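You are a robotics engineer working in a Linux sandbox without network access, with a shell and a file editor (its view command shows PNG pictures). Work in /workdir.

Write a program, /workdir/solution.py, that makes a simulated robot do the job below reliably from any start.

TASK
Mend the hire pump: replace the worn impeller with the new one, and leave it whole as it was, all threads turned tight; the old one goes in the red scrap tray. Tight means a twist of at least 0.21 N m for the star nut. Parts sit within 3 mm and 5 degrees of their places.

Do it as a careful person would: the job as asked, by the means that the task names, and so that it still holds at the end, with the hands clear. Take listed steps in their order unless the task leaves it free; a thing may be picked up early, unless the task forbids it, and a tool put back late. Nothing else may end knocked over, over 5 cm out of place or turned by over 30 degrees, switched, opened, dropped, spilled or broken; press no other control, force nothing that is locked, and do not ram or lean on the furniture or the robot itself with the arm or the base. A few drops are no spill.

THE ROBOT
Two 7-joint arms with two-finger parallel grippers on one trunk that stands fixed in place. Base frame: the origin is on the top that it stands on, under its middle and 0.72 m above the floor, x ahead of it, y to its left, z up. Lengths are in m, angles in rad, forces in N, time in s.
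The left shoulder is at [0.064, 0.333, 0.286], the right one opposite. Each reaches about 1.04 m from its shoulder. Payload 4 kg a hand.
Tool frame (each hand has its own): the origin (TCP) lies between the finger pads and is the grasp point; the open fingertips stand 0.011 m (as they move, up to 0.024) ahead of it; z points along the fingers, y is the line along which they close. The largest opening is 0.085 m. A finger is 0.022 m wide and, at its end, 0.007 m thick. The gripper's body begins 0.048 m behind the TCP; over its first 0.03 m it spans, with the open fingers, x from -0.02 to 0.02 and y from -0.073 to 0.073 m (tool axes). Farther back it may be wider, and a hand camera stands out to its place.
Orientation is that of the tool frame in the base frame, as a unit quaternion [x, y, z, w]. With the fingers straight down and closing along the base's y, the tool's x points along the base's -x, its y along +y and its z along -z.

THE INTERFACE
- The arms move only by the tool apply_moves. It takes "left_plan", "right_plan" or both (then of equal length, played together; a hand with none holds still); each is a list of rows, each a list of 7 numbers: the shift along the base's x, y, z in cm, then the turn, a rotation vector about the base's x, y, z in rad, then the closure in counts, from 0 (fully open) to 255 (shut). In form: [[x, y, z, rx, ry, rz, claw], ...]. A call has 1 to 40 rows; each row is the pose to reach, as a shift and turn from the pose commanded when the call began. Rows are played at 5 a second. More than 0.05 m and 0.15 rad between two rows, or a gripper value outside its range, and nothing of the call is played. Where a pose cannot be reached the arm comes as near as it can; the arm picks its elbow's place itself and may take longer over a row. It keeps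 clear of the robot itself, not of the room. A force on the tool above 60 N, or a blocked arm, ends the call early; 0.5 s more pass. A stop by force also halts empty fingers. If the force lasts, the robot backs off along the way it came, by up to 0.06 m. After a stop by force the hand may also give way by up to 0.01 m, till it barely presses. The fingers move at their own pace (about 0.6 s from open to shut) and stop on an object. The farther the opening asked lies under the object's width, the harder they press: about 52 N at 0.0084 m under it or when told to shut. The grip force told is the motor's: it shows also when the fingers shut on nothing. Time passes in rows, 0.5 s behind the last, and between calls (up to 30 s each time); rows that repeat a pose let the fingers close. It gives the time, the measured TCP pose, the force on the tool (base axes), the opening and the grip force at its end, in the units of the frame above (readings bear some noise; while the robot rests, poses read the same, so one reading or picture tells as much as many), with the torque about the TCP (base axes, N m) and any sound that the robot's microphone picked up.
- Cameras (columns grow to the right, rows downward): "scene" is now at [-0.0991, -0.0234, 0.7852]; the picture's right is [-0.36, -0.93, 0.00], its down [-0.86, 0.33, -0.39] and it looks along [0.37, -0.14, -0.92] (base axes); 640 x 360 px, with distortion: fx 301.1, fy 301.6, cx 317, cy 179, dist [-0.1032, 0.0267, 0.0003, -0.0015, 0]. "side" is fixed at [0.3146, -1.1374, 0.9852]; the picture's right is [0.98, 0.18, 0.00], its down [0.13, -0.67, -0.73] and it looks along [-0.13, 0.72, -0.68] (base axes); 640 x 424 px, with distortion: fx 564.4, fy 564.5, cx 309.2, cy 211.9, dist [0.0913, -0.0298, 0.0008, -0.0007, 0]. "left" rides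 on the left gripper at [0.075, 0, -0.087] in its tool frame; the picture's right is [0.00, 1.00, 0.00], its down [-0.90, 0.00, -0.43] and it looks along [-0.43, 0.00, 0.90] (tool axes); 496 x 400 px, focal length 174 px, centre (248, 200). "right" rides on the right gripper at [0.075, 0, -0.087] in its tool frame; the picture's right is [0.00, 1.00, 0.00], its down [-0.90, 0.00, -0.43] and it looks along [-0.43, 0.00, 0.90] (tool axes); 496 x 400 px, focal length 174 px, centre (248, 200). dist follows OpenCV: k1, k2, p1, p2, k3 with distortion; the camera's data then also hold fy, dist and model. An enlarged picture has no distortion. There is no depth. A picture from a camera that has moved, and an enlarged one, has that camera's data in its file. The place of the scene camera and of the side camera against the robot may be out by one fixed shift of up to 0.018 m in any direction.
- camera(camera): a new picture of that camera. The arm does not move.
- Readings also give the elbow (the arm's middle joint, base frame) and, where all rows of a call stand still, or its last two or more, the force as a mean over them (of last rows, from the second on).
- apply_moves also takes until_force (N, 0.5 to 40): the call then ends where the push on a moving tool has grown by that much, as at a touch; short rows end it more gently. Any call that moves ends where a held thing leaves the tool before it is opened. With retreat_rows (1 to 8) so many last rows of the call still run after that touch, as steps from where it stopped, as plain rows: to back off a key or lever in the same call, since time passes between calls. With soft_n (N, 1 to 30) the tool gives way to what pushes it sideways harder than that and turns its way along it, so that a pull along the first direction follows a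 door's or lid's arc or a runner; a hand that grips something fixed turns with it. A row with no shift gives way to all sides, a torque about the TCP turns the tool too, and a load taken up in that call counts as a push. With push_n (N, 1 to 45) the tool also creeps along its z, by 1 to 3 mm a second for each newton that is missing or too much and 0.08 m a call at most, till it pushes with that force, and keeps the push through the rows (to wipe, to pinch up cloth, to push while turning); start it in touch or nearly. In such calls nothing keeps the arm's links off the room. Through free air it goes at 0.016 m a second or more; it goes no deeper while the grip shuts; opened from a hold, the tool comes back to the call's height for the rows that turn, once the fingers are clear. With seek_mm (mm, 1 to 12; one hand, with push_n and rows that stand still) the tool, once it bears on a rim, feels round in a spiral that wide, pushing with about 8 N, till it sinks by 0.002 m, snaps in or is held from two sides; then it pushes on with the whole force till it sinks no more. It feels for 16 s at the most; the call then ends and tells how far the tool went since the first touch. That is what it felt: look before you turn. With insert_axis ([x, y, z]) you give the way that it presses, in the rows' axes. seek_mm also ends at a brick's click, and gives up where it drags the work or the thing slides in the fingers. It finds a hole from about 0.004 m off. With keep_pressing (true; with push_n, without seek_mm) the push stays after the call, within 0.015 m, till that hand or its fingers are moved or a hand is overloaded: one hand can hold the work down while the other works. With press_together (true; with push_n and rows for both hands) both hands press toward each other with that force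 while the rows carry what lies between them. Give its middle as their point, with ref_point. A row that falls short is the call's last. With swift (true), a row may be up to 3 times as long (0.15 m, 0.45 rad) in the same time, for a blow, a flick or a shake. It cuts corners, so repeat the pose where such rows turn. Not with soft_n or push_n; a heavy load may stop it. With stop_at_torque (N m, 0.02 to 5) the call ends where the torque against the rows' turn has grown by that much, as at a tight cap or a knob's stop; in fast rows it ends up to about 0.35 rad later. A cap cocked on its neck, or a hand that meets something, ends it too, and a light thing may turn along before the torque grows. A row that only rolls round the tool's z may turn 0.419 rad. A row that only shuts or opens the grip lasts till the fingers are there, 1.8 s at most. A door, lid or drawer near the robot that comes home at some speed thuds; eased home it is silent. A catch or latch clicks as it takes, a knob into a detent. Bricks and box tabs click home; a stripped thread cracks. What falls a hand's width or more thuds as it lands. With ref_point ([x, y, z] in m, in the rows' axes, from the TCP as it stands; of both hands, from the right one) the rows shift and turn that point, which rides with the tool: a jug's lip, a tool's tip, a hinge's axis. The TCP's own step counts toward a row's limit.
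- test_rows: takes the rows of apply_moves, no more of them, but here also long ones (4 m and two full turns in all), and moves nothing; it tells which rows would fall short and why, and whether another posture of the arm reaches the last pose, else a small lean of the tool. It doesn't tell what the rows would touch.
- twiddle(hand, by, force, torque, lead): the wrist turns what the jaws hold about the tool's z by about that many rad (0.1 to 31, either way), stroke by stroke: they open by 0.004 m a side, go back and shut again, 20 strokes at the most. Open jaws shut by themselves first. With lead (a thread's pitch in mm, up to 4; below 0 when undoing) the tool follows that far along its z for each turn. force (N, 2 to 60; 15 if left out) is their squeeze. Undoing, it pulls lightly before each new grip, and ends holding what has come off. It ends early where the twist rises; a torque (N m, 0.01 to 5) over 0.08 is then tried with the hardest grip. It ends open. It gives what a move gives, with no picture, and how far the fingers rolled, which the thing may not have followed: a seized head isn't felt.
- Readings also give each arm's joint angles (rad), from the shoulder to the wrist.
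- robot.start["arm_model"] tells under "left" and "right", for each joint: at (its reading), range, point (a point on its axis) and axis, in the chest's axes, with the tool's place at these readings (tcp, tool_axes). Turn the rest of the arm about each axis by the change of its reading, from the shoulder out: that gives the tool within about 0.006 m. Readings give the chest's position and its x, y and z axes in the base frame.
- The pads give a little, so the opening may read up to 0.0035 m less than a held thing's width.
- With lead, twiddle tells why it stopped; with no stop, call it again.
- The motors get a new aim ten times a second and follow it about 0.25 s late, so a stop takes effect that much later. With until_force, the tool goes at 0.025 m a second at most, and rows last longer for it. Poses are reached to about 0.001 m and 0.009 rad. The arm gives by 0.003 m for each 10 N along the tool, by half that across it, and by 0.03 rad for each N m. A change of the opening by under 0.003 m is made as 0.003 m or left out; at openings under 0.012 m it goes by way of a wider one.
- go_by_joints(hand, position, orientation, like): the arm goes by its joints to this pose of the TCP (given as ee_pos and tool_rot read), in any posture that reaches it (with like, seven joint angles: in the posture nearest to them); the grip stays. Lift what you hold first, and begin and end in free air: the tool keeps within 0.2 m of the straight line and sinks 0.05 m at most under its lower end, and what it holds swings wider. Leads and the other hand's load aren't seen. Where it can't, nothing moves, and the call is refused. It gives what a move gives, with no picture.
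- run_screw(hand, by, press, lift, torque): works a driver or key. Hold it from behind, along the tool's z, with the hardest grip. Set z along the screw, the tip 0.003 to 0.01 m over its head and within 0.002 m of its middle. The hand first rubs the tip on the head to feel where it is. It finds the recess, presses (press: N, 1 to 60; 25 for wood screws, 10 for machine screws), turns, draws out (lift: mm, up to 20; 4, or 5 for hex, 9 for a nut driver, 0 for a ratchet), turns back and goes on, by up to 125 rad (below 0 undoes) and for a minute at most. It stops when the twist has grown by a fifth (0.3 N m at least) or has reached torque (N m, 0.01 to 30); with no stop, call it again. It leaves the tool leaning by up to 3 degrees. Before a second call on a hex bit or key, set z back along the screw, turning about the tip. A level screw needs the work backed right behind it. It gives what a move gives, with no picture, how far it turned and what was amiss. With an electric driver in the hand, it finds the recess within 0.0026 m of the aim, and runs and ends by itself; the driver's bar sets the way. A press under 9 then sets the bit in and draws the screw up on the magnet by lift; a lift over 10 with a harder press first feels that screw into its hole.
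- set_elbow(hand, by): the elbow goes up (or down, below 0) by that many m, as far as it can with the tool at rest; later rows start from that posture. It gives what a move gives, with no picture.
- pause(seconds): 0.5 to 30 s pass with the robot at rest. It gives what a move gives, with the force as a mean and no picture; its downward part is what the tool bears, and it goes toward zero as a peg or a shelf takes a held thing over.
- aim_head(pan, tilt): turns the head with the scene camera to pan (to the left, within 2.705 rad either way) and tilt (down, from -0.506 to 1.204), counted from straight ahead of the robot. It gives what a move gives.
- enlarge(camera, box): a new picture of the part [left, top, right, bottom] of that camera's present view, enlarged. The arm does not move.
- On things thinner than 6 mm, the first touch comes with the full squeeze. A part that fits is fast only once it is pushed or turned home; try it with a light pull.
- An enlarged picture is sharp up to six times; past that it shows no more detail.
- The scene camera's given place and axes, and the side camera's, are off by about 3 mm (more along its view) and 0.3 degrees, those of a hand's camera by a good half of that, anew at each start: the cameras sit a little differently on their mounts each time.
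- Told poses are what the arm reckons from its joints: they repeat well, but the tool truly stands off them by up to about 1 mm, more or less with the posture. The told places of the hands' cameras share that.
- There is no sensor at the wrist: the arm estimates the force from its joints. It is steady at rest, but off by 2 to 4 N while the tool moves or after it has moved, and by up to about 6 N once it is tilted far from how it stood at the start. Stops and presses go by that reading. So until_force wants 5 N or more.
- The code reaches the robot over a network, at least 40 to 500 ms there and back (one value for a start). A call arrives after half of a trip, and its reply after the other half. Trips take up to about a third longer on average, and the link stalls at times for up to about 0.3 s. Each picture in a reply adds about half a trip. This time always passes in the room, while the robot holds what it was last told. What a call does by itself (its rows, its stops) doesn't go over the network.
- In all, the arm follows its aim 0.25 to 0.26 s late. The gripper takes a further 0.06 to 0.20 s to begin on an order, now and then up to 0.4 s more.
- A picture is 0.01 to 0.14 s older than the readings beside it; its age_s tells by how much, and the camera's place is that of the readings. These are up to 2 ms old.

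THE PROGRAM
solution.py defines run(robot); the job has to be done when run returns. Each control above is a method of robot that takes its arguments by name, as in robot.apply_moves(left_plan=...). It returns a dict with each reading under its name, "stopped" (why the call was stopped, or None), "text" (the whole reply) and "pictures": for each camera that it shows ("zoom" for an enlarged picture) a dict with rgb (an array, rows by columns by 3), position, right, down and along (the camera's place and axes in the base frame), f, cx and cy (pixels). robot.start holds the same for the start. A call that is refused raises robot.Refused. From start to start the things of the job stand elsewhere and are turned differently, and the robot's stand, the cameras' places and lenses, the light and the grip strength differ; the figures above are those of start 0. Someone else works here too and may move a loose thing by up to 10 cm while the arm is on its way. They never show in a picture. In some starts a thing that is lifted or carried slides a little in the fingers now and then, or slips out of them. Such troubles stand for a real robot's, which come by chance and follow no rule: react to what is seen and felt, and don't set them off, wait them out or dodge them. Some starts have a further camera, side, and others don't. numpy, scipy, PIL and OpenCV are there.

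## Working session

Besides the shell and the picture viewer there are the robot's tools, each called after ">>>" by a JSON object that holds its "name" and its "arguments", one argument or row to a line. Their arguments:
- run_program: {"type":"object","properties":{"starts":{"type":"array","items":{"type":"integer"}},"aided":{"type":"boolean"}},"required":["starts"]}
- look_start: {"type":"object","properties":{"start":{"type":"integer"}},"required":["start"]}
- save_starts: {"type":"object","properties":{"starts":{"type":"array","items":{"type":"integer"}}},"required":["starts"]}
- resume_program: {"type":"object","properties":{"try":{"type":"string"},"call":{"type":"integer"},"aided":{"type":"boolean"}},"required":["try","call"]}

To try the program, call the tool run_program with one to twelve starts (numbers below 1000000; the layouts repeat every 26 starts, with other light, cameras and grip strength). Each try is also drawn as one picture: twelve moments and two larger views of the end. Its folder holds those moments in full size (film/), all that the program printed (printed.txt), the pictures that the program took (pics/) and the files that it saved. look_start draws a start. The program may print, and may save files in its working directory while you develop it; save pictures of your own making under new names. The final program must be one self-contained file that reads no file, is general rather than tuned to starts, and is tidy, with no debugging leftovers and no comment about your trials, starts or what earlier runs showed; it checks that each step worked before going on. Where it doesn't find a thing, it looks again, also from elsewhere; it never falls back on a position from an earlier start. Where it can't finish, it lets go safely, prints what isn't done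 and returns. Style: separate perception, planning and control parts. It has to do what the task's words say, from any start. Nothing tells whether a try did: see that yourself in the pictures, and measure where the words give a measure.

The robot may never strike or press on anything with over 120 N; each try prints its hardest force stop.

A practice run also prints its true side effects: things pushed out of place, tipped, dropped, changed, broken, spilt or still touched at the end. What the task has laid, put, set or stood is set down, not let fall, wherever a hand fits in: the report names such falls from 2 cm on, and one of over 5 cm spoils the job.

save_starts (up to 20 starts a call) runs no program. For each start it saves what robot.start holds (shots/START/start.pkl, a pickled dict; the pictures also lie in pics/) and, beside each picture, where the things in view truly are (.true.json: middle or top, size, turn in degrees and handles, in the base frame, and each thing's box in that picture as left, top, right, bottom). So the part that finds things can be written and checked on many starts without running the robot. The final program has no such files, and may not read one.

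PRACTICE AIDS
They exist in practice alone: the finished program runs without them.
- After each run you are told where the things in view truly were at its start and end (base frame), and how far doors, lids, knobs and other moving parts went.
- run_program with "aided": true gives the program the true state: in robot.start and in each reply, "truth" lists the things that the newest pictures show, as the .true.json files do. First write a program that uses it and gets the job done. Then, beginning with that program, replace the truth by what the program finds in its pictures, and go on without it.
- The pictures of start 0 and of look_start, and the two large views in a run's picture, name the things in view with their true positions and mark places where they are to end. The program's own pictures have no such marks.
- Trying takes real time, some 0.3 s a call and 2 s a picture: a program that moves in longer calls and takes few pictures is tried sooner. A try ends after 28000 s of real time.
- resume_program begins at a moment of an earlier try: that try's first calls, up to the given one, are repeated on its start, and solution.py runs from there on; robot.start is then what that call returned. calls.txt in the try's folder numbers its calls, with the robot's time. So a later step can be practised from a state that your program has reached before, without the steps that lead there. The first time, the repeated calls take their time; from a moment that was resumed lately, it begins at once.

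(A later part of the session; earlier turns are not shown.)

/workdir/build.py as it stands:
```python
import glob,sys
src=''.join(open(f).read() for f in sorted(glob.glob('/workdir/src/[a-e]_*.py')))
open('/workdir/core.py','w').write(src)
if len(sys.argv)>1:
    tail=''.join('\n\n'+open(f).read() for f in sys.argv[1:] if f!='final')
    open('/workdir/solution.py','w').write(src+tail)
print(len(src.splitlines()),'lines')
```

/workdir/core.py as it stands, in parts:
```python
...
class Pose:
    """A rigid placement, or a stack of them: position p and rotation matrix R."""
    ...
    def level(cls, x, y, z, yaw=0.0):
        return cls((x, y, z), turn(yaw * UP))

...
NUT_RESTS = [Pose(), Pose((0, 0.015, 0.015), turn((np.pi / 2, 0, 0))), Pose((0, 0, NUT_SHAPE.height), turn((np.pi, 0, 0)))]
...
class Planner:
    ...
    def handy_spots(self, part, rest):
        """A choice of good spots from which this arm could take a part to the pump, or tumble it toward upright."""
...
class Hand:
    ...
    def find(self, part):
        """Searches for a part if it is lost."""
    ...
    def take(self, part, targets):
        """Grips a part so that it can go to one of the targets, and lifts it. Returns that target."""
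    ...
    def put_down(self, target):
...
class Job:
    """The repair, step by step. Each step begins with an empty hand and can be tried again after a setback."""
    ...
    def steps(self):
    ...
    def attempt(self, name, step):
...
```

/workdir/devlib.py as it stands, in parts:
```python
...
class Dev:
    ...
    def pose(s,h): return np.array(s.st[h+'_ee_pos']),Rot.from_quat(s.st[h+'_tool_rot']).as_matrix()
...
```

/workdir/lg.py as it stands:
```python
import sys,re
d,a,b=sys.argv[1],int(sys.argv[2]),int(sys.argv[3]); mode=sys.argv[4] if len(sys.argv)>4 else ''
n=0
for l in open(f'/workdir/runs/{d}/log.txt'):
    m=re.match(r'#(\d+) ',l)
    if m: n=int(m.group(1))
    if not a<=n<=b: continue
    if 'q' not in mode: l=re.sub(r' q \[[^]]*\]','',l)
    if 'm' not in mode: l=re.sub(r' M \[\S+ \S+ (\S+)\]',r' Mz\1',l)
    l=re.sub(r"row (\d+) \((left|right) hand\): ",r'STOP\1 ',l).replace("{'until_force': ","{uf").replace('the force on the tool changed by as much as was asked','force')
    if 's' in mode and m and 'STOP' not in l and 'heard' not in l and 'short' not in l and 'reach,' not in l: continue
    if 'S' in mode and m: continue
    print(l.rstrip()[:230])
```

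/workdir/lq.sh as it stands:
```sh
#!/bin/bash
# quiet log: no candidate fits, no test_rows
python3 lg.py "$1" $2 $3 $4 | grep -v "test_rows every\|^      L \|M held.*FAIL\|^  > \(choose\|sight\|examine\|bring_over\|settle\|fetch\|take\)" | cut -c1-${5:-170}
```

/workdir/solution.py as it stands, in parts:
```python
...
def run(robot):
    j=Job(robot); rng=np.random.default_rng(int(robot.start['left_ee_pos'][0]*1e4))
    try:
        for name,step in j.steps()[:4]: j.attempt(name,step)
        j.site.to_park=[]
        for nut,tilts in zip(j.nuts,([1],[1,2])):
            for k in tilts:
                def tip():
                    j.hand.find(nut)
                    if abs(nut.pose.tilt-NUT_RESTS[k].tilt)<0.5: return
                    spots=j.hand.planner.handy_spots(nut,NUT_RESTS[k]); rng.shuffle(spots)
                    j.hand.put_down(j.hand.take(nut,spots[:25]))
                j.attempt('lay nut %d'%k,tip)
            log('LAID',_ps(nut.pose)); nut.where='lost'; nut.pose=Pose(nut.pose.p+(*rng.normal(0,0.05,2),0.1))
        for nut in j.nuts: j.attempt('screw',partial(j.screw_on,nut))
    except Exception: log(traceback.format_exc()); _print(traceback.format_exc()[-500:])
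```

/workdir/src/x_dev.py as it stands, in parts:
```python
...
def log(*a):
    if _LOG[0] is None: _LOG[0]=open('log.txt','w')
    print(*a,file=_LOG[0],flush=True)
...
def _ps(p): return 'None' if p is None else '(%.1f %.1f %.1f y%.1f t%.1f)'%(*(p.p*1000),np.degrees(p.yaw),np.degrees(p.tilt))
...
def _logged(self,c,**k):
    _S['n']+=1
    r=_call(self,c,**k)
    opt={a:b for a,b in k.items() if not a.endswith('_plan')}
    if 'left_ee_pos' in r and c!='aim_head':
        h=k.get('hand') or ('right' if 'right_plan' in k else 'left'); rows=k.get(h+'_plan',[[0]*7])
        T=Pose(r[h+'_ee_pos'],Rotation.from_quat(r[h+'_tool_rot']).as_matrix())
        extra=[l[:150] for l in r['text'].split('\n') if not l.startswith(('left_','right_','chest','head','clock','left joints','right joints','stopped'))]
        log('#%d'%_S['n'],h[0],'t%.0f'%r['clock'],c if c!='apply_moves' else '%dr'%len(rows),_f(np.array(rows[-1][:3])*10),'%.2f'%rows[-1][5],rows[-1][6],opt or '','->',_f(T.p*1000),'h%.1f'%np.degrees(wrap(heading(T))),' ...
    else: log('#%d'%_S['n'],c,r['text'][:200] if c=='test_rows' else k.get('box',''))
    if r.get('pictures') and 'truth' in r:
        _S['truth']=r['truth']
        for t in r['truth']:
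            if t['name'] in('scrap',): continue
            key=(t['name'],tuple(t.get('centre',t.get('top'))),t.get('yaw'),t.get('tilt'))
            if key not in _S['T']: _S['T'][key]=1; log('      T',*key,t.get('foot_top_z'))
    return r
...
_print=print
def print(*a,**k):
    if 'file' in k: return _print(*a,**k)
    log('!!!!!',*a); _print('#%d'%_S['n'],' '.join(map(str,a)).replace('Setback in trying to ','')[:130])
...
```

```bash
cd /workdir && cat > src/x_t.py <<'E'
def run(robot):
    j=Job(robot); rng=np.random.default_rng(int(robot.start['left_ee_pos'][0]*1e4))
    try:
        for name,step in j.steps()[:4]: j.attempt(name,step)
        j.site.to_park=[]
        for nut,tilts in zip(j.nuts,([1,2],[1])):
            j.ATTEMPTS=2
            for k in tilts:
                def tip():
                    j.hand.find(nut)
                    if abs(nut.pose.tilt-NUT_RESTS[k].tilt)<0.5: return
                    spots=j.hand.planner.handy_spots(nut,NUT_RESTS[1 if k==1 else 0]); rng.shuffle(spots)
                    if k==2: spots=[Pose.level(*s.p,a)@NUT_RESTS[2] for s in spots[:100] for a in (0,)]
                    j.hand.put_down(j.hand.take(nut,spots[:100]))
                j.attempt('lay nut %d'%k,tip)
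            print('LAID',_ps(nut.pose)); nut.where='lost'; nut.pose=Pose(nut.pose.p+(*rng.normal(0,0.05,2),0.1))
            j.ATTEMPTS=5
            print('screwed',j.attempt('screw',partial(j.screw_on,nut)))
    except Exception: log(traceback.format_exc()); _print(traceback.format_exc()[-500:])
E
python3 build.py src/x_dev.py src/x_t.py
```

```text
1915 lines
```

>>> {"name": "run_program", "arguments": {
  "starts": [4,5,11,14,23,10],
  "aided": true
}}

```text
start 4: the program ran to its end; ended at 801 s after 485 calls; force stops 0; side effects: none; picture: runs/026_start4/film.png
truly, at the start (base frame, m): wear plate middle [0.19, -0.2, 0.146], turned 90.0 degrees; strainer middle [0.19, -0.2, 0.163], turned 90.0 degrees; new impeller middle [0.235, 0.097, 0.018], turned -10.0 degrees; star nut middle [0.19, -0.278, 0.155], turned 90.0 degrees; star nut middle [0.19, -0.122, 0.155], turned 90.0 degrees; scrap top [0.2, -0.45, 0.004], turned 90.0 degrees
truly, at the end (base frame, m): wear plate middle [0.19, -0.2, 0.146], turned 90.0 degrees; strainer middle [0.19, -0.2, 0.163], turned 90.0 degrees; new impeller middle [0.235, 0.097, 0.018], turned -10.0 degrees; star nut middle [0.19, -0.278, 0.155], turned 110.0 degrees; star nut middle [0.072, -0.059, 0.012], turned 49.0 degrees; scrap top [0.2, -0.45, 0.004], turned 90.0 degrees
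#252 lay nut 2: the star nut cannot be taken where it has to go
#254 lay nut 2: the star nut cannot be taken where it has to go
#254 LAID (216.0 -31.9 15.0 y90.3 t90.0)
#420 screwed True
#420 lay nut 1: the star nut cannot be taken where it has to go
#422 lay nut 1: the star nut cannot be taken where it has to go
#422 LAID (39.9 -120.9 0.0 y140.6 t0.0)
#463 screw: the star nut cannot be taken where it has to go
#467 screw: neither hand can move the star nut
#473 screw: neither hand can move the star nut
#479 screw: neither hand can move the star nut
#485 screw: neither hand can move the star nut
#485 screwed False

start 5: the program ran to its end; ended at 763 s after 449 calls; force stops 0; side effects: none; picture: runs/026_start5/film.png
truly, at the start (base frame, m): wear plate middle [0.19, -0.2, 0.146], turned 90.0 degrees; strainer middle [0.19, -0.2, 0.163], turned 90.0 degrees; new impeller middle [0.179, 0.1, 0.018], turned 112.0 degrees; star nut middle [0.19, -0.278, 0.155], turned 90.0 degrees; star nut middle [0.19, -0.122, 0.155], turned 90.0 degrees; scrap top [0.2, -0.45, 0.004], turned 90.0 degrees
truly, at the end (base frame, m): wear plate middle [0.19, -0.2, 0.146], turned 90.0 degrees; strainer middle [0.19, -0.2, 0.163], turned 90.0 degrees; new impeller middle [0.179, 0.1, 0.018], turned 112.0 degrees; star nut middle [0.19, -0.278, 0.155], turned 38.0 degrees; star nut middle [0.188, 0.329, 0.015], turned -90.0 degrees; scrap top [0.2, -0.45, 0.004], turned 90.0 degrees
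#251 lay nut 2: the star nut cannot be taken where it has to go
#253 lay nut 2: the star nut cannot be taken where it has to go
#253 LAID (272.4 -33.4 15.0 y149.6 t90.0)
#409 screwed True
#429 LAID (177.2 327.3 15.0 y91.0 t90.0)
#441 screw: the arm fell short
#443 screw: the arm fell short
#445 screw: the arm fell short
#447 screw: the arm fell short
#449 screw: the arm fell short
#449 screwed False

start 11: the program ran to its end; ended at 835 s after 520 calls; force stops 0; side effects: none; picture: runs/026_start11/film.png
truly, at the start (base frame, m): wear plate middle [0.417, -0.007, 0.146], turned 135.0 degrees; strainer middle [0.417, -0.007, 0.163], turned 135.0 degrees; new impeller middle [0.23, 0.19, 0.018], turned -107.0 degrees; star nut middle [0.472, -0.062, 0.155], turned 135.0 degrees; star nut middle [0.362, 0.048, 0.155], turned 135.0 degrees; scrap top [0.601, -0.177, 0.004], turned 135.0 degrees; leaflet middle [0.324, -0.271, 0.133], turned 151.0 degrees
truly, at the end (base frame, m): wear plate middle [0.417, -0.006, 0.146], turned 135.0 degrees; strainer middle [0.417, -0.006, 0.163], turned 135.0 degrees; new impeller middle [0.23, 0.19, 0.018], turned -107.0 degrees; star nut middle [0.472, -0.062, 0.155], turned 176.0 degrees; star nut middle [0.362, 0.048, 0.155], turned -155.0 degrees; scrap top [0.601, -0.177, 0.004], turned 135.0 degrees; leaflet middle [0.324, -0.271, 0.133], turned 151.0 degrees; red scrap tray middle [0.601, -0.177, 0.015], turned 135.0 degrees; electric cross screwdriver middle [0.024, -0.909, 0.159], turned -45.0 degrees; leaflet middle [-0.107, -0.531, 0.133], turned -45.0 degrees; way bar (green end pushed in: it drives in; red: o middle [0.021, -0.913, 0.108], slid to 0.005 (shut -0.005, open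 0.005)
truly, parts that move: way bar (green end pushed in: it drives in; red: o slides from -5 (shut) to 5 (open) mm: 5 at the start, 5 to 5 on the way, 5 at the end
#237 lay nut 2: the star nut cannot be taken where it has to go
#239 lay nut 2: the star nut cannot be taken where it has to go
#239 LAID (188.6 310.8 15.0 y122.4 t90.0)
#384 screwed True
#384 lay nut 1: the star nut cannot be taken where it has to go
#386 lay nut 1: the star nut cannot be taken where it has to go
#386 LAID (39.4 -121.6 0.0 y-169.0 t0.0)
#520 screwed True

start 14: the program ran to its end; ended at 939 s after 617 calls; force stops 0; side effects: none; picture: runs/026_start14/film.png
truly, at the start (base frame, m): wear plate middle [0.417, -0.007, 0.146], turned 135.0 degrees; strainer middle [0.417, -0.007, 0.163], turned 135.0 degrees; new impeller middle [0.275, 0.14, 0.018], turned 180.0 degrees; star nut middle [0.472, -0.062, 0.155], turned 135.0 degrees; star nut middle [0.362, 0.048, 0.155], turned 135.0 degrees; scrap top [0.601, -0.177, 0.004], turned 135.0 degrees; leaflet middle [0.27, -0.183, 0.133], turned 146.0 degrees; red scrap tray middle [0.601, -0.177, 0.015], turned 135.0 degrees
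truly, at the end (base frame, m): wear plate middle [0.417, -0.006, 0.146], turned 135.0 degrees; strainer middle [0.417, -0.006, 0.163], turned 135.0 degrees; new impeller middle [0.26, 0.237, 0.018], turned 178.0 degrees; star nut middle [0.472, -0.062, 0.155], turned 171.0 degrees; star nut middle [0.362, 0.048, 0.155], turned -126.0 degrees; scrap top [0.601, -0.177, 0.004], turned 135.0 degrees; leaflet middle [0.27, -0.183, 0.133], turned 146.0 degrees; red scrap tray middle [0.601, -0.177, 0.015], turned 135.0 degrees; electric cross screwdriver middle [0.024, -0.909, 0.159], turned -45.0 degrees; leaflet middle [-0.107, -0.531, 0.133], turned -45.0 degrees; way bar (green end pushed in: it drives in; red: o middle [0.021, -0.913, 0.108], slid to 0.005 (shut -0.005, open 0.005)
truly, parts that move: way bar (green end pushed in: it drives in; red: o slides from -5 (shut) to 5 (open) mm: 5 at the start, 5 to 5 on the way, 5 at the end
#246 lay nut 2: the fingers met something over the star nut
#256 lay nut 2: the fingers met something over the star nut
#256 LAID (322.3 218.0 15.0 y151.1 t90.0)
#443 screwed True
#464 LAID (7.1 158.3 15.0 y90.0 t90.0)
#617 screwed True

start 23: the program ran to its end; ended at 1211 s after 845 calls; force stops 0; side effects: none; picture: runs/026_start23/film.png
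truly, at the start (base frame, m): wear plate middle [0.11, -0.1, 0.146], turned -90.0 degrees; strainer middle [0.11, -0.1, 0.163], turned -90.0 degrees; new impeller middle [0.192, -0.322, 0.018], turned 107.0 degrees; star nut middle [0.11, -0.022, 0.155], turned -90.0 degrees; star nut middle [0.11, -0.178, 0.155], turned -90.0 degrees; scrap top [0.1, 0.15, 0.004], turned -90.0 degrees; leaflet middle [0.503, -0.119, 0.133], turned -89.0 degrees
truly, at the end (base frame, m): 
#253 take off the star nut: it slipped out of the fingers
#311 LAID (580.6 239.1 24.0 y90.0 t180.0)
#376 screw: the arm fell short
#399 screw: the arm fell short
#423 screw: it slipped out of the fingers
#578 screw: the star nut cannot be brought to hand
#622 screw: it slipped out of the fingers
#622 screwed False
#640 LAID (326.3 253.1 15.0 y-29.9 t90.0)
#845 screwed True

start 10: the program ran to its end; ended at 1137 s after 978 calls; force stops 0; side effects: none; picture: runs/026_start10/film.png
truly, at the start (base frame, m): wear plate middle [0.11, -0.1, 0.146], turned -90.0 degrees; strainer middle [0.11, -0.1, 0.163], turned -90.0 degrees; new impeller middle [0.215, -0.294, 0.018], turned 119.0 degrees; star nut middle [0.11, -0.022, 0.155], turned -90.0 degrees; star nut middle [0.11, -0.178, 0.155], turned -90.0 degrees; scrap top [0.1, 0.15, 0.004], turned -90.0 degrees; leaflet middle [0.503, -0.016, 0.133], turned -81.0 degrees
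truly, at the end (base frame, m): wear plate middle [0.11, -0.1, 0.146], turned -90.0 degrees; strainer middle [0.11, -0.1, 0.163], turned -90.0 degrees; new impeller middle [0.215, -0.294, 0.018], turned 119.0 degrees; star nut middle [0.11, -0.022, 0.155], turned -87.0 degrees; star nut middle [0.351, -0.312, 0.012], turned -60.0 degrees; scrap top [0.1, 0.15, 0.004], turned -90.0 degrees; leaflet middle [0.503, -0.016, 0.133], turned -81.0 degrees
#276 lay nut 2: the star nut cannot be taken where it has to go
#278 lay nut 2: the star nut cannot be taken where it has to go
#278 LAID (163.5 -502.7 15.0 y149.6 t90.0)
#449 screwed True
#468 LAID (267.5 243.4 15.0 y1.5 t90.0)
#531 screw: there is no free way for the hand
#566 screw: the star nut is not where it was put
#659 screw: there is no free way for the hand
#820 screw: the star nut cannot be brought to hand
#978 screw: the star nut cannot be brought to hand
#978 screwed False
```

```bash
cd /workdir && python3 lg.py 026_start5 436 445 q | grep -v "^      \|^  >" | cut -c1-260; echo ----; ./lq.sh 026_start14 240 247 | grep -v "M held"; grep -n "T new imp" runs/026_start14/log.txt; echo ----; python3 lg.py 026_start23 372 377 q | grep -v "^      \|^  >" | cut -c1-260;  python3 lg.py 026_start23 397 400 q | grep -v "^      \|^  >" | cut -c1-260
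```

```text
#436 test_rows every row is in reach
#437 l t744 12r [21.9 239.4 0.2] 1.57 0  -> [322.1 437.5 108.8] h150.0 l0.3 F [1.3 0.9 0.2] Mz0.09 w84.8 q [-0.9 0.4 -0.6 2.3 -2.8 -0.6 0.5]
#438 enlarge [17, 81, 145, 184]
#439 test_rows every row is in reach
#440 l t754 40r [-138.4 -301.8 46.2] -5.35 0  -> [183.1 135.0 156.0] h-156.3 l0.3 F [2.5 1.0 0.5] Mz0.01 w85.1 q [0.3 1.4 -2.3 2.4 -2.2 -1.9 3.1]
#441 l t755 7r [-49.0 -13.7 8.1] -0.94 0  -> [170.0 131.0 157.5] h-168.1 l0.2 F [1.7 0.4 1.2] Mz0.11 w84.8 q [0.4 1.5 -2.4 2.4 -2.3 -2.1 3.1]  ['left hand out of reach, approached as far as the arm can: row 2 (row 2: joint 6, 7 at
!!!!! Setback in trying to screw: the arm fell short
#442 l t756 1r [0.0 0.0 0.0] 0.00 0  -> [170.3 131.0 157.7] h-168.0 l0.1 F [1.6 0.4 1.2] Mz0.10 w84.8 q [0.4 1.5 -2.4 2.4 -2.3 -2.0 3.1]
#443 l t757 5r [0.0 0.0 60.0] 0.00 0  -> [168.3 131.4 181.0] h-168.1 l0.5 F [0.9 1.2 0.1] Mz-0.02 w85.1 q [0.5 1.4 -2.4 2.3 -2.3 -2.1 3.1]  ['left hand out of reach, approached as far as the arm can: row 3 (row 3: joint 6, 7 at it
!!!!! Setback in trying to screw: the arm fell short
#444 l t758 1r [0.0 0.0 0.0] 0.00 0  -> [168.3 131.5 180.9] h-168.1 l0.5 F [0.8 1.2 0.1] Mz-0.01 w85.1 q [0.5 1.4 -2.4 2.3 -2.3 -2.1 3.1]
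#445 l t759 5r [0.0 0.0 60.0] 0.00 0  -> [167.1 132.1 192.4] h-168.1 l0.5 F [0.9 0.4 0.5] Mz-0.04 w85.1 q [0.4 1.4 -2.4 2.3 -2.3 -2.0 3.1]  ['left hand out of reach, approached as far as the arm can: row 2 (row 2: joint 6, 7 at it
!!!!! Setback in trying to screw: the arm fell short
----
  < choose ('(322.2 219.2 15.0 y149.7 t90.0)', 'lean 0.55', '(320.0 240.0 24.0 y0.0 t180.0)')
#243 l t400 12r [-17.5 -25.5 2.6] 0.00 100  -> [321.8 218.1 89.4] h-120.2 l31.1 F [1.4 0.5 2.2] Mz0.14 w51.7
#244 enlarge [197, 134, 297, 214]
      M seen star nut d(-0.2 -1.5 0.0 y1.1 t6.0) sup 0.77 col 1.00 ok
  < sight ('(322.0 217.7 15.0 y150.8 t90.0)', 'loose')
#245 l t401 1r [-0.2 -1.4 -30.0] -0.00 100  -> [321.6 217.0 58.7] h-120.2 l31.3 F [2.0 0.2 2.0] Mz0.35 w51.7
#246 l t403 6r [0.0 0.0 -29.8] 0.00 100 {uf10} -> [321.9 217.2 39.6] h-120.2 l31.1 F [0.1 -0.9 3.2] Mz0.12 w51.7 STOP6 force; t
!!!!! Setback in trying to lay nut 2: the fingers met something over the star nut
  > recover the fingers met something over the star nut
#247 l t404 1r [0.0 0.0 0.0] 0.00 59  -> [321.9 217.2 39.5] h-120.2 l31.1 F [1.1 -0.5 2.2] Mz0.24 w66.0
14:      T new impeller (0.275, 0.14, 0.018) 180.0 0 [0.0, 0.036]
281:      T new impeller (0.267, 0.237, 0.018) 178.0 0 [0.0, 0.036]
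307:      T new impeller (0.265, 0.237, 0.018) 179.0 0 [0.0, 0.036]
351:      T new impeller (0.26, 0.237, 0.018) 178.0 0 [0.0, 0.036]
----
#372 l t576 1r [0.0 0.0 0.0] 0.00 255  -> [516.5 200.2 24.7] h31.2 l55.7 F [-0.7 0.7 1.0] Mz-0.31 w28.7 q [0.3 1.2 -0.7 2.1 -1.2 -1.6 0.2]
#373 l t579 12r [0.0 0.0 35.0] 0.00 255  -> [516.2 199.8 60.0] h31.2 l55.7 F [0.6 0.6 -0.4] Mz-0.29 w28.7 q [0.3 1.1 -0.8 2.1 -1.3 -1.6 0.2]
#374 test_rows every row is in reach
#375 l t583 9r [0.0 0.0 250.0] 0.00 255  -> [516.8 200.0 310.0] h31.1 l55.6 F [-1.3 -0.9 0.1] Mz-0.15 w28.7 q [0.0 0.5 -1.1 2.0 -1.7 -1.6 0.9]
#376 l t587 18r [-0.1 -0.0 -0.1] -1.27 255  -> [515.1 199.6 309.0] h-46.5 l18.0 F [0.0 -2.2 1.8] Mz-0.20 w28.7 q [-0.1 0.9 -1.3 1.0 -2.3 -2.1 3.1]  ['left hand out of reach, approached as far as the arm can: row 16 (row 16: joint 
!!!!! Setback in trying to screw: the arm fell short
#377 test_rows every row is in reach
#397 test_rows every row is in reach
#398 l t618 9r [0.0 0.0 250.0] 0.00 255  -> [517.3 198.0 309.9] h31.5 l55.7 F [0.4 -1.4 -0.9] Mz0.14 w29.2 q [0.4 0.3 -0.6 2.0 -1.8 -1.3 0.9]
#399 l t622 18r [0.1 0.0 -0.1] -1.28 255  -> [516.5 197.5 308.4] h-46.6 l17.9 F [-0.4 -1.8 0.3] Mz-0.05 w29.2 q [-0.1 0.9 -1.3 1.0 -2.3 -2.1 3.1]  ['left hand out of reach, approached as far as the arm can: row 16 (row 16: joint 6
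!!!!! Setback in trying to screw: the arm fell short
#400 test_rows every row is in reach
```

```bash
cd /workdir && python3 lg.py 026_start10 468 830 S | grep "< choose\|> put_down\|!!!\|> rest\|T star\|turn_back" | cut -c1-125 | head -48
```

```text
      T star nut (0.267, 0.231, 0.015) -180.0 90 [-0.002, 0.032]
!!!!! LAID (267.5 243.4 15.0 y1.5 t90.0)
  < choose ('(267.9 243.5 15.2 y-179.7 t90.1)', 'lean 0.55', '(300.0 -240.0 0.0 y180.0 t0.0)')
  > put_down (300.0 -240.0 0.0 y180.0 t0.0)
      T star nut (0.299, -0.241, 0.046) -169.0 2 [0.033, 0.058]
      T star nut (0.299, -0.242, 0.012) -169.0 0 [0.0, 0.024]
  < choose ('(299.9 -240.3 0.0 y131.0 t0.0)', 'lean -0.00', '(111.3 -178.0 143.0 y-134.9 t0.0)')
  < choose ('(299.9 -240.3 0.0 y131.0 t0.0)', 'lean -0.00', '(111.3 -178.0 143.0 y-134.9 t0.0)')
!!!!! Setback in trying to screw: there is no free way for the hand
  > put_down (300.7 -240.2 0.0 y131.0 t0.0)
      T star nut (0.299, -0.242, 0.047) -169.0 0 [0.035, 0.06]
      T star nut (0.3, -0.241, 0.012) -169.0 0 [0.0, 0.024]
  < choose ('(301.0 -240.2 0.0 y-49.1 t0.0)', 'lean -0.00', '(260.0 100.0 0.0 y30.0 t0.0)')
  > put_down (260.0 100.0 0.0 y30.0 t0.0)
      T star nut (0.26, 0.098, 0.039) -88.0 30 [0.019, 0.058]
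      T star nut (0.266, 0.079, 0.015) -155.0 90 [-0.001, 0.031]
!!!!! Setback in trying to screw: the star nut is not where it was put
  < choose ('(261.3 90.3 16.8 y-154.9 t90.3)', 'lean 0.00', '(292.5 -127.0 15.0 y-150.0 t90.0)')
  > put_down (292.5 -127.0 15.0 y-150.0 t90.0)
      T star nut (0.299, -0.137, 0.048) -147.0 90 [0.032, 0.064]
      T star nut (0.307, -0.136, 0.015) -150.0 90 [-0.006, 0.036]
  < choose ('(301.2 -124.1 15.0 y-150.4 t90.0)', 'lean 0.55', '(340.0 -220.0 0.0 y-165.0 t0.0)')
  > put_down (340.0 -220.0 0.0 y-165.0 t0.0)
      T star nut (0.341, -0.219, 0.049) -120.0 0 [0.036, 0.061]
      T star nut (0.34, -0.222, 0.012) -120.0 0 [0.0, 0.024]
  < choose ('(339.7 -220.9 0.0 y135.2 t0.0)', 'lean -0.00', '(111.3 -178.0 143.0 y-134.9 t0.0)')
  < choose ('(339.7 -220.9 0.0 y135.2 t0.0)', 'lean -0.00', '(111.3 -178.0 143.0 y-134.9 t0.0)')
!!!!! Setback in trying to screw: there is no free way for the hand
  > put_down (340.5 -220.8 0.0 y135.2 t0.0)
      T star nut (0.34, -0.222, 0.047) -120.0 0 [0.035, 0.059]
      T star nut (0.339, -0.223, 0.012) -120.0 0 [0.0, 0.024]
  < choose ('(339.8 -221.5 0.0 y-164.8 t0.0)', 'lean -0.00', '(260.0 60.0 0.0 y-90.0 t0.0)')
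  > put_down (260.0 60.0 0.0 y-90.0 t0.0)
      T star nut (0.261, 0.059, 0.048) -45.0 1 [0.035, 0.06]
      T star nut (0.261, 0.058, 0.012) -45.0 0 [0.0, 0.024]
  < choose ('(260.8 58.5 0.0 y-150.1 t0.0)', 'lean -0.00', '(360.0 -260.0 0.0 y150.0 t0.0)')
  > put_down (360.0 -260.0 0.0 y150.0 t0.0)
      T star nut (0.36, -0.26, 0.046) -105.0 0 [0.034, 0.059]
      T star nut (0.359, -0.263, 0.012) -105.0 0 [0.0, 0.024]
  < choose ('(359.7 -261.4 0.0 y150.3 t0.0)', 'lean -0.00', '(300.0 -160.0 0.0 y-150.0 t0.0)')
  > put_down (300.0 -160.0 0.0 y-150.0 t0.0)
      T star nut (0.3, -0.161, 0.047) -45.0 0 [0.035, 0.059]
      T star nut (0.3, -0.162, 0.012) -45.0 0 [0.0, 0.024]
  < choose ('(300.6 -160.9 0.0 y-150.0 t0.0)', 'lean -0.00', '(270.0 10.0 0.0 y-150.0 t0.0)')
  > put_down (270.0 10.0 0.0 y-150.0 t0.0)
      T star nut (0.271, 0.01, 0.048) -45.0 0 [0.036, 0.06]
      T star nut (0.271, 0.009, 0.012) -45.0 0 [0.0, 0.024]
  < choose ('(271.0 9.4 0.0 y-149.7 t0.0)', 'lean -0.10', '(360.0 -300.0 0.0 y-165.0 t0.0)')
```

```bash
cd /workdir && ls && wc -l src/*.py && cat build.py && cat lq.sh
```

```text
__pycache__
build.py
core.py
dbg.py
devlib.py
dry.py
lg.py
lq.sh
mont.py
pics
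runs
shots
slips.py
solution.py
src
start0
t1.py
t10.py
t11.py
t12.py
t13.py
t14.py
t15.py
t16.py
t17.py
t18.py
t19.py
t2.py
t20.py
t21.py
t22.py
t3.py
t4.py
t5.py
t6.py
t7.py
t8.py
t9.py
tools_dump.py
topview.py
tq.py
   278 src/a_geometry.py
   503 src/b_perception.py
   445 src/c_planning.py
   502 src/d_control.py
   187 src/e_job.py
    88 src/x_dev.py
    12 src/x_resume.py
    40 src/x_survey.py
    19 src/x_t.py
  2074 total
import glob,sys
src=''.join(open(f).read() for f in sorted(glob.glob('/workdir/src/[a-e]_*.py')))
open('/workdir/core.py','w').write(src)
if len(sys.argv)>1:
    tail=''.join('\n\n'+open(f).read() for f in sys.argv[1:] if f!='final')
    open('/workdir/solution.py','w').write(src+tail)
print(len(src.splitlines()),'lines')
#!/bin/bash
# quiet log: no candidate fits, no test_rows
python3 lg.py "$1" $2 $3 $4 | grep -v "test_rows every\|^      L \|M held.*FAIL\|^  > \(choose\|sight\|examine\|bring_over\|settle\|fetch\|take\)" | cut -c1-${5:-170}
```

```bash
cd /workdir && cat src/a_geometry.py
```

```text
"""Replace the worn impeller of the hire pump and put the pump together again.

Parts: geometry, perception, planning, control, and the job itself.
Lengths are in m, angles in rad, forces in N; poses are in the robot's base frame.
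"""
from contextlib import suppress
from copy import copy
from dataclasses import dataclass, field, replace
from functools import cached_property, partial
from heapq import heappop, heappush
from itertools import chain, islice, product

import cv2
import numpy as np
from scipy import ndimage
from scipy.spatial.transform import Rotation

# ================================================================== geometry

UP = np.array([0.0, 0.0, 1.0])
FINGERS_DOWN = np.diag([-1.0, 1.0, -1.0])


def wrap(angle, period=2 * np.pi):
    return (angle + period / 2) % period - period / 2


def turn(vector):
    return Rotation.from_rotvec(vector).as_matrix()


def turn_vector(matrix):
    return Rotation.from_matrix(matrix).as_rotvec()


def unit(vectors):
    return vectors / np.maximum(np.linalg.norm(vectors, axis=-1, keepdims=True), 1e-12)


class Pose:
    """A rigid placement, or a stack of them: position p and rotation matrix R."""

    def __init__(self, p=(0.0, 0.0, 0.0), R=np.eye(3)):
        self.p = np.array(p, float)
        self.R = np.array(R, float)

    @classmethod
    def level(cls, x, y, z, yaw=0.0):
        return cls((x, y, z), turn(yaw * UP))

    @classmethod
    def stack(cls, poses):
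        return cls([pose.p for pose in poses], [pose.R for pose in poses])

    @classmethod
    def every(cls, places, yaws):
        """A stack of level poses: each place with each yaw."""
        return cls(places, np.tile(np.eye(3), (len(places), 1, 1))).spun(yaws)

    def spun(self, angles):
        """Each pose of a stack turned about its own z axis by each of the angles."""
        return Pose(np.repeat(self.p, len(angles), 0), (self.R[:, None] @ turn(np.outer(angles, UP))).reshape(-1, 3, 3))

    def __getitem__(self, index):
        return Pose(self.p[index], self.R[index])

    def __matmul__(self, other):
        return Pose(self.p + self.R @ other.p, self.R @ other.R)

    def inverse(self):
        return Pose(-self.R.T @ self.p, self.R.T)

    def apply(self, points):
        return np.asarray(points) @ self.R.swapaxes(-1, -2) + (self.p if self.p.ndim == 1 else self.p[:, None])

    def nudged(self, change):
        """Shifted by change[:3] and turned about its own origin by change[3:]."""
        return Pose(self.p + change[:3], turn(change[3:]) @ self.R)

    def raised(self, by):
        return Pose(self.p + by * UP, self.R)

    def turned_about(self, point, angle):
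        """Turned about the vertical line through a point."""
        spin = turn(angle * UP)
        return Pose(point + spin @ (self.p - point), spin @ self.R)

    def levelled(self, z):
        return Pose.level(self.p[0], self.p[1], z, self.yaw)

    @property
    def yaw(self):
        return np.arctan2(self.R[..., 1, 0] - self.R[..., 0, 1], self.R[..., 0, 0] + self.R[..., 1, 1])

    @property
    def tilt(self):
        return np.arccos(np.clip(self.R[2, 2], -1, 1))


def apart(a, b):
    """Horizontal distance between two poses."""
    return np.linalg.norm(a.p[:2] - b.p[:2])


def alike(a, b):
    return np.abs(a.p - b.p).max() < 0.002 and np.abs(a.R - b.R).max() < 0.02


@dataclass(frozen=True)
class Solid:
    """An upright cylinder in a part's frame, with an optional bore or six lobes."""
    radius: float
    foot: float
    top: float
    x: float = 0.0
    bore: float = 0.0
    lobe: float = 0.0
    rims: str = "both"

    def rim_points(self):
        """Points on the rims, their tangents, and the same points just off the surface."""
        heights = {"both": ((self.top, 1), (self.foot, -1)), "top": ((self.top, 1),)}
        for radius, side in ((self.radius, 1), (self.bore, -1)):
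            for z, face in heights[self.rims] if radius else ():
                count = 90 if self.lobe else int(np.clip(radius / 0.0005, 20, 110))
                angle = np.linspace(0, 2 * np.pi, count, endpoint=False)
                outward = np.stack([np.cos(angle), np.sin(angle), 0 * angle], -1)
                points = outward * (radius + self.lobe * np.cos(6 * angle))[:, None] + (self.x, 0, z)
                tangents = unit(np.roll(points, -1, 0) - np.roll(points, 1, 0))
                yield points, tangents, points + 0.0002 * (side * outward + face * UP)

    def covers(self, points):
        """Whether points lie within the solid's plan."""
        x, y = points[..., 0] - self.x, points[..., 1]
        radial = np.hypot(x, y)
        return (radial >= self.bore) & (radial < self.radius + (self.lobe and self.lobe * np.cos(6 * np.arctan2(y, x))))

    def touches(self, points):
        return self.covers(points) & (points[:, 2] > self.foot - 0.0005) & (points[:, 2] < self.top + 0.0005)

    def blocks(self, points, rays):
        """Whether the solid lies on each stretch from a point along its ray."""
        rise = np.where(np.abs(rays[:, 2]) < 1e-9, 1e-9, rays[:, 2])
        near, far = np.sort(np.clip((np.array([[self.foot], [self.top]]) - points[:, 2]) / rise, 0, 1), 0)
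        nearest = -((points - (self.x, 0, 0)) * rays)[:, :2].sum(1) / np.maximum((rays[:, :2] ** 2).sum(1), 1e-12)
        stations = np.vstack([np.linspace(near, far, 7 if self.lobe else 3), np.clip(nearest, near, far)])
        return (far > near) & self.covers(points + stations[..., None] * rays).any(0)


class Shape:
    """A part as a union of solids, with the rims that show as edges in a picture.

    With a colour, given as weights of red, green and blue, only its outline in that colour counts.
    """

    def __init__(self, *solids, colour=None):
        self.solids, self.colour = solids, colour
        rims = []
        for solid in solids:
            for points, tangents, probes in solid.rim_points():
                bare = sum(other.touches(probes) * (other is not solid) for other in solids) == 0
                rims.append((points[bare], tangents[bare], probes[bare]))
        self.points, self.tangents, self.probes = (np.concatenate(column) for column in zip(*rims))
        self.radius = max(abs(solid.x) + solid.radius + solid.lobe for solid in solids)
        self.height = max(solid.top for solid in solids)

    def visible_from(self, eye):
        ways = (1,) if self.colour is None else (1, -1)
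        return ~np.any([solid.blocks(self.probes, way * (eye - self.probes)) for solid in self.solids for way in ways], 0)


def lifted(solids, by):
    return [replace(solid, foot=solid.foot + by, top=solid.top + by) for solid in solids]


# The pump's parts. Each frame has its origin under the part's middle and its x axis through the ears.
STUD_X, STUD_TOP, SHAFT_TOP, HOUSING_TOP = 0.078, 0.158, 0.138, 0.134
FLANGE_RADIUS = 0.0678


def flange(thickness, bore=0.0):
    ears = [Solid(0.014, 0, thickness, x, bore=0.0035) for x in (-STUD_X, STUD_X)]
    return [Solid(FLANGE_RADIUS, 0, thickness, bore=bore)] + ears


BASKET = [Solid(0.035, 0.004, 0.030, rims="top"), Solid(0.018, 0.030, 0.048, rims="top")]
STRAINER_SHAPE = Shape(*flange(0.004), *BASKET)
PUMP_LID = Shape(*lifted([Solid(FLANGE_RADIUS, 0, 0.004), *BASKET], 0.139))
WEAR_PLATE_SHAPE = Shape(*flange(0.005, bore=0.017), Solid(0.024, 0.005, 0.023, bore=0.017, rims="top"))
IMPELLER_SHAPE = Shape(Solid(0.045, 0, 0.004), Solid(0.013, 0.004, 0.036, rims="top"))
NUT_SHAPE = Shape(Solid(0.008, 0, 0.0113), Solid(0.0145, 0.0111, 0.0223, lobe=0.00125), Solid(0.012, 0.0223, 0.024, rims="top"),
                  colour=(0.7, -0.7, 0.0))


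@dataclass(frozen=True)
class Block:
    """An upright obstacle: a rectangle with these half-sides, grown by a radius, up to a height."""
    pose: Pose
    half: tuple
    radius: float
    top: float

    def gap(self, points):
        """Horizontal distance of points from it."""
        local = (points[..., :2] - self.pose.p[:2]) @ turn(self.pose.yaw * UP)[:2, :2]
        return np.linalg.norm(np.maximum(np.abs(local) - self.half, 0), axis=-1) - self.radius

    def distance(self, points):
        aside, above = self.gap(points), points[..., 2] - self.top
        return np.hypot(np.maximum(aside, 0), np.maximum(above, 0)) + np.minimum(np.maximum(aside, above), 0)


@dataclass(frozen=True)
class Rod:
    """An obstacle: the line between two points, grown by a radius."""
    start: tuple
    end: tuple
    radius: float

    def distance(self, points):
        along, offset = np.subtract(self.end, self.start), points - self.start
        share = np.clip(offset @ along / (along @ along), 0, 1)
        return np.linalg.norm(offset - share[..., None] * along, axis=-1) - self.radius


@dataclass(frozen=True)
class Kind:
    """What is known of one sort of part."""
    name: str
    shape: Shape
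    colour: str
    disc: tuple         # radius and height of its widest round face
    period: float       # the turn after which it looks the same, 0 if any
    grip_height: float  # of the TCP over its foot
    grip_width: float
    middle: float       # height of the middle of its bulk
    seat: float         # height of its foot in the pump
    entry: float        # height of its foot where it first meets its stud or shaft

    @property
    def has_ears(self):
        return self.period == np.pi

    @property
    def footprint(self):
        """Circles (x, radius) that it needs on the bench, with room for the fingers."""
        return np.array([(0, max(self.disc[0], 0.035))] + [(-STUD_X, 0.014), (STUD_X, 0.014)] * self.has_ears)

    def freed(self, pose):
        """A pose raised until the part is clear of the bench or, at the pump, of its stud or shaft."""
        return pose.raised(max(self.entry + 0.012 - pose.p[2], 0.012) if pose.p[2] > HOUSING_TOP / 2 else 0.035)

    def blocks(self, pose):
        return [Block(pose @ Pose((solid.x, 0, 0)), (0, 0), solid.radius, pose.p[2] + max(solid.top, 0.022))
                for solid in self.shape.solids]


NUT = Kind("star nut", NUT_SHAPE, "red", (0.0155, 0.021), np.pi / 3, 0.029, 0.030, 0.015, 0.143, STUD_TOP)
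STRAINER = Kind("strainer", STRAINER_SHAPE, "black", (FLANGE_RADIUS, 0.004), np.pi, 0.058, 0.036, 0.01, 0.139, STUD_TOP)
WEAR_PLATE = Kind("wear plate", WEAR_PLATE_SHAPE, "grey", (FLANGE_RADIUS, 0.005), np.pi, 0.031, 0.048, 0.005, 0.134, STUD_TOP)
NEW_IMPELLER = Kind("new impeller", IMPELLER_SHAPE, "brass", (0.045, 0.004), 0.0, 0.046, 0.026, 0.009, 0.114, SHAFT_TOP)
WORN_IMPELLER = replace(NEW_IMPELLER, name="worn impeller", colour="rust")
NUT_RESTS = [Pose(), Pose((0, 0.015, 0.015), turn((np.pi / 2, 0, 0))), Pose((0, 0, NUT_SHAPE.height), turn((np.pi, 0, 0)))]
TRAY_HALF, TRAY_FLOOR, TRAY_RIM = (0.085, 0.07), 0.004, 0.03


def pump_blocks(pump):
    """The pump's foot, foot tabs, body, ears, outlet and studs; the outlet lies along its y axis."""
    return [Block(pump, (0.1, 0.085), 0, 0.015), Block(pump, (0.125, 0.012), 0, 0.02), Block(pump, (0, 0), 0.07, HOUSING_TOP),
            Block(pump, (STUD_X, 0), 0.016, HOUSING_TOP), Block(pump @ Pose((0, 0.09, 0)), (0.018, 0.028), 0, 0.136),
            *[Block(pump @ Pose((x, 0, 0)), (0, 0), 0.005, STUD_TOP) for x in (-STUD_X, STUD_X)]]


def tray_blocks(tray):
    """The tray's floor and walls."""
    x, y = TRAY_HALF
    walls = [((side * x, 0, 0), (0, y)) for side in (-1, 1)] + [((0, side * y, 0), (x, 0)) for side in (-1, 1)]
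    return [Block(tray, TRAY_HALF, 0, TRAY_FLOOR)] + [Block(tray @ Pose(middle), half, 0.002, TRAY_RIM) for middle, half in walls]
```

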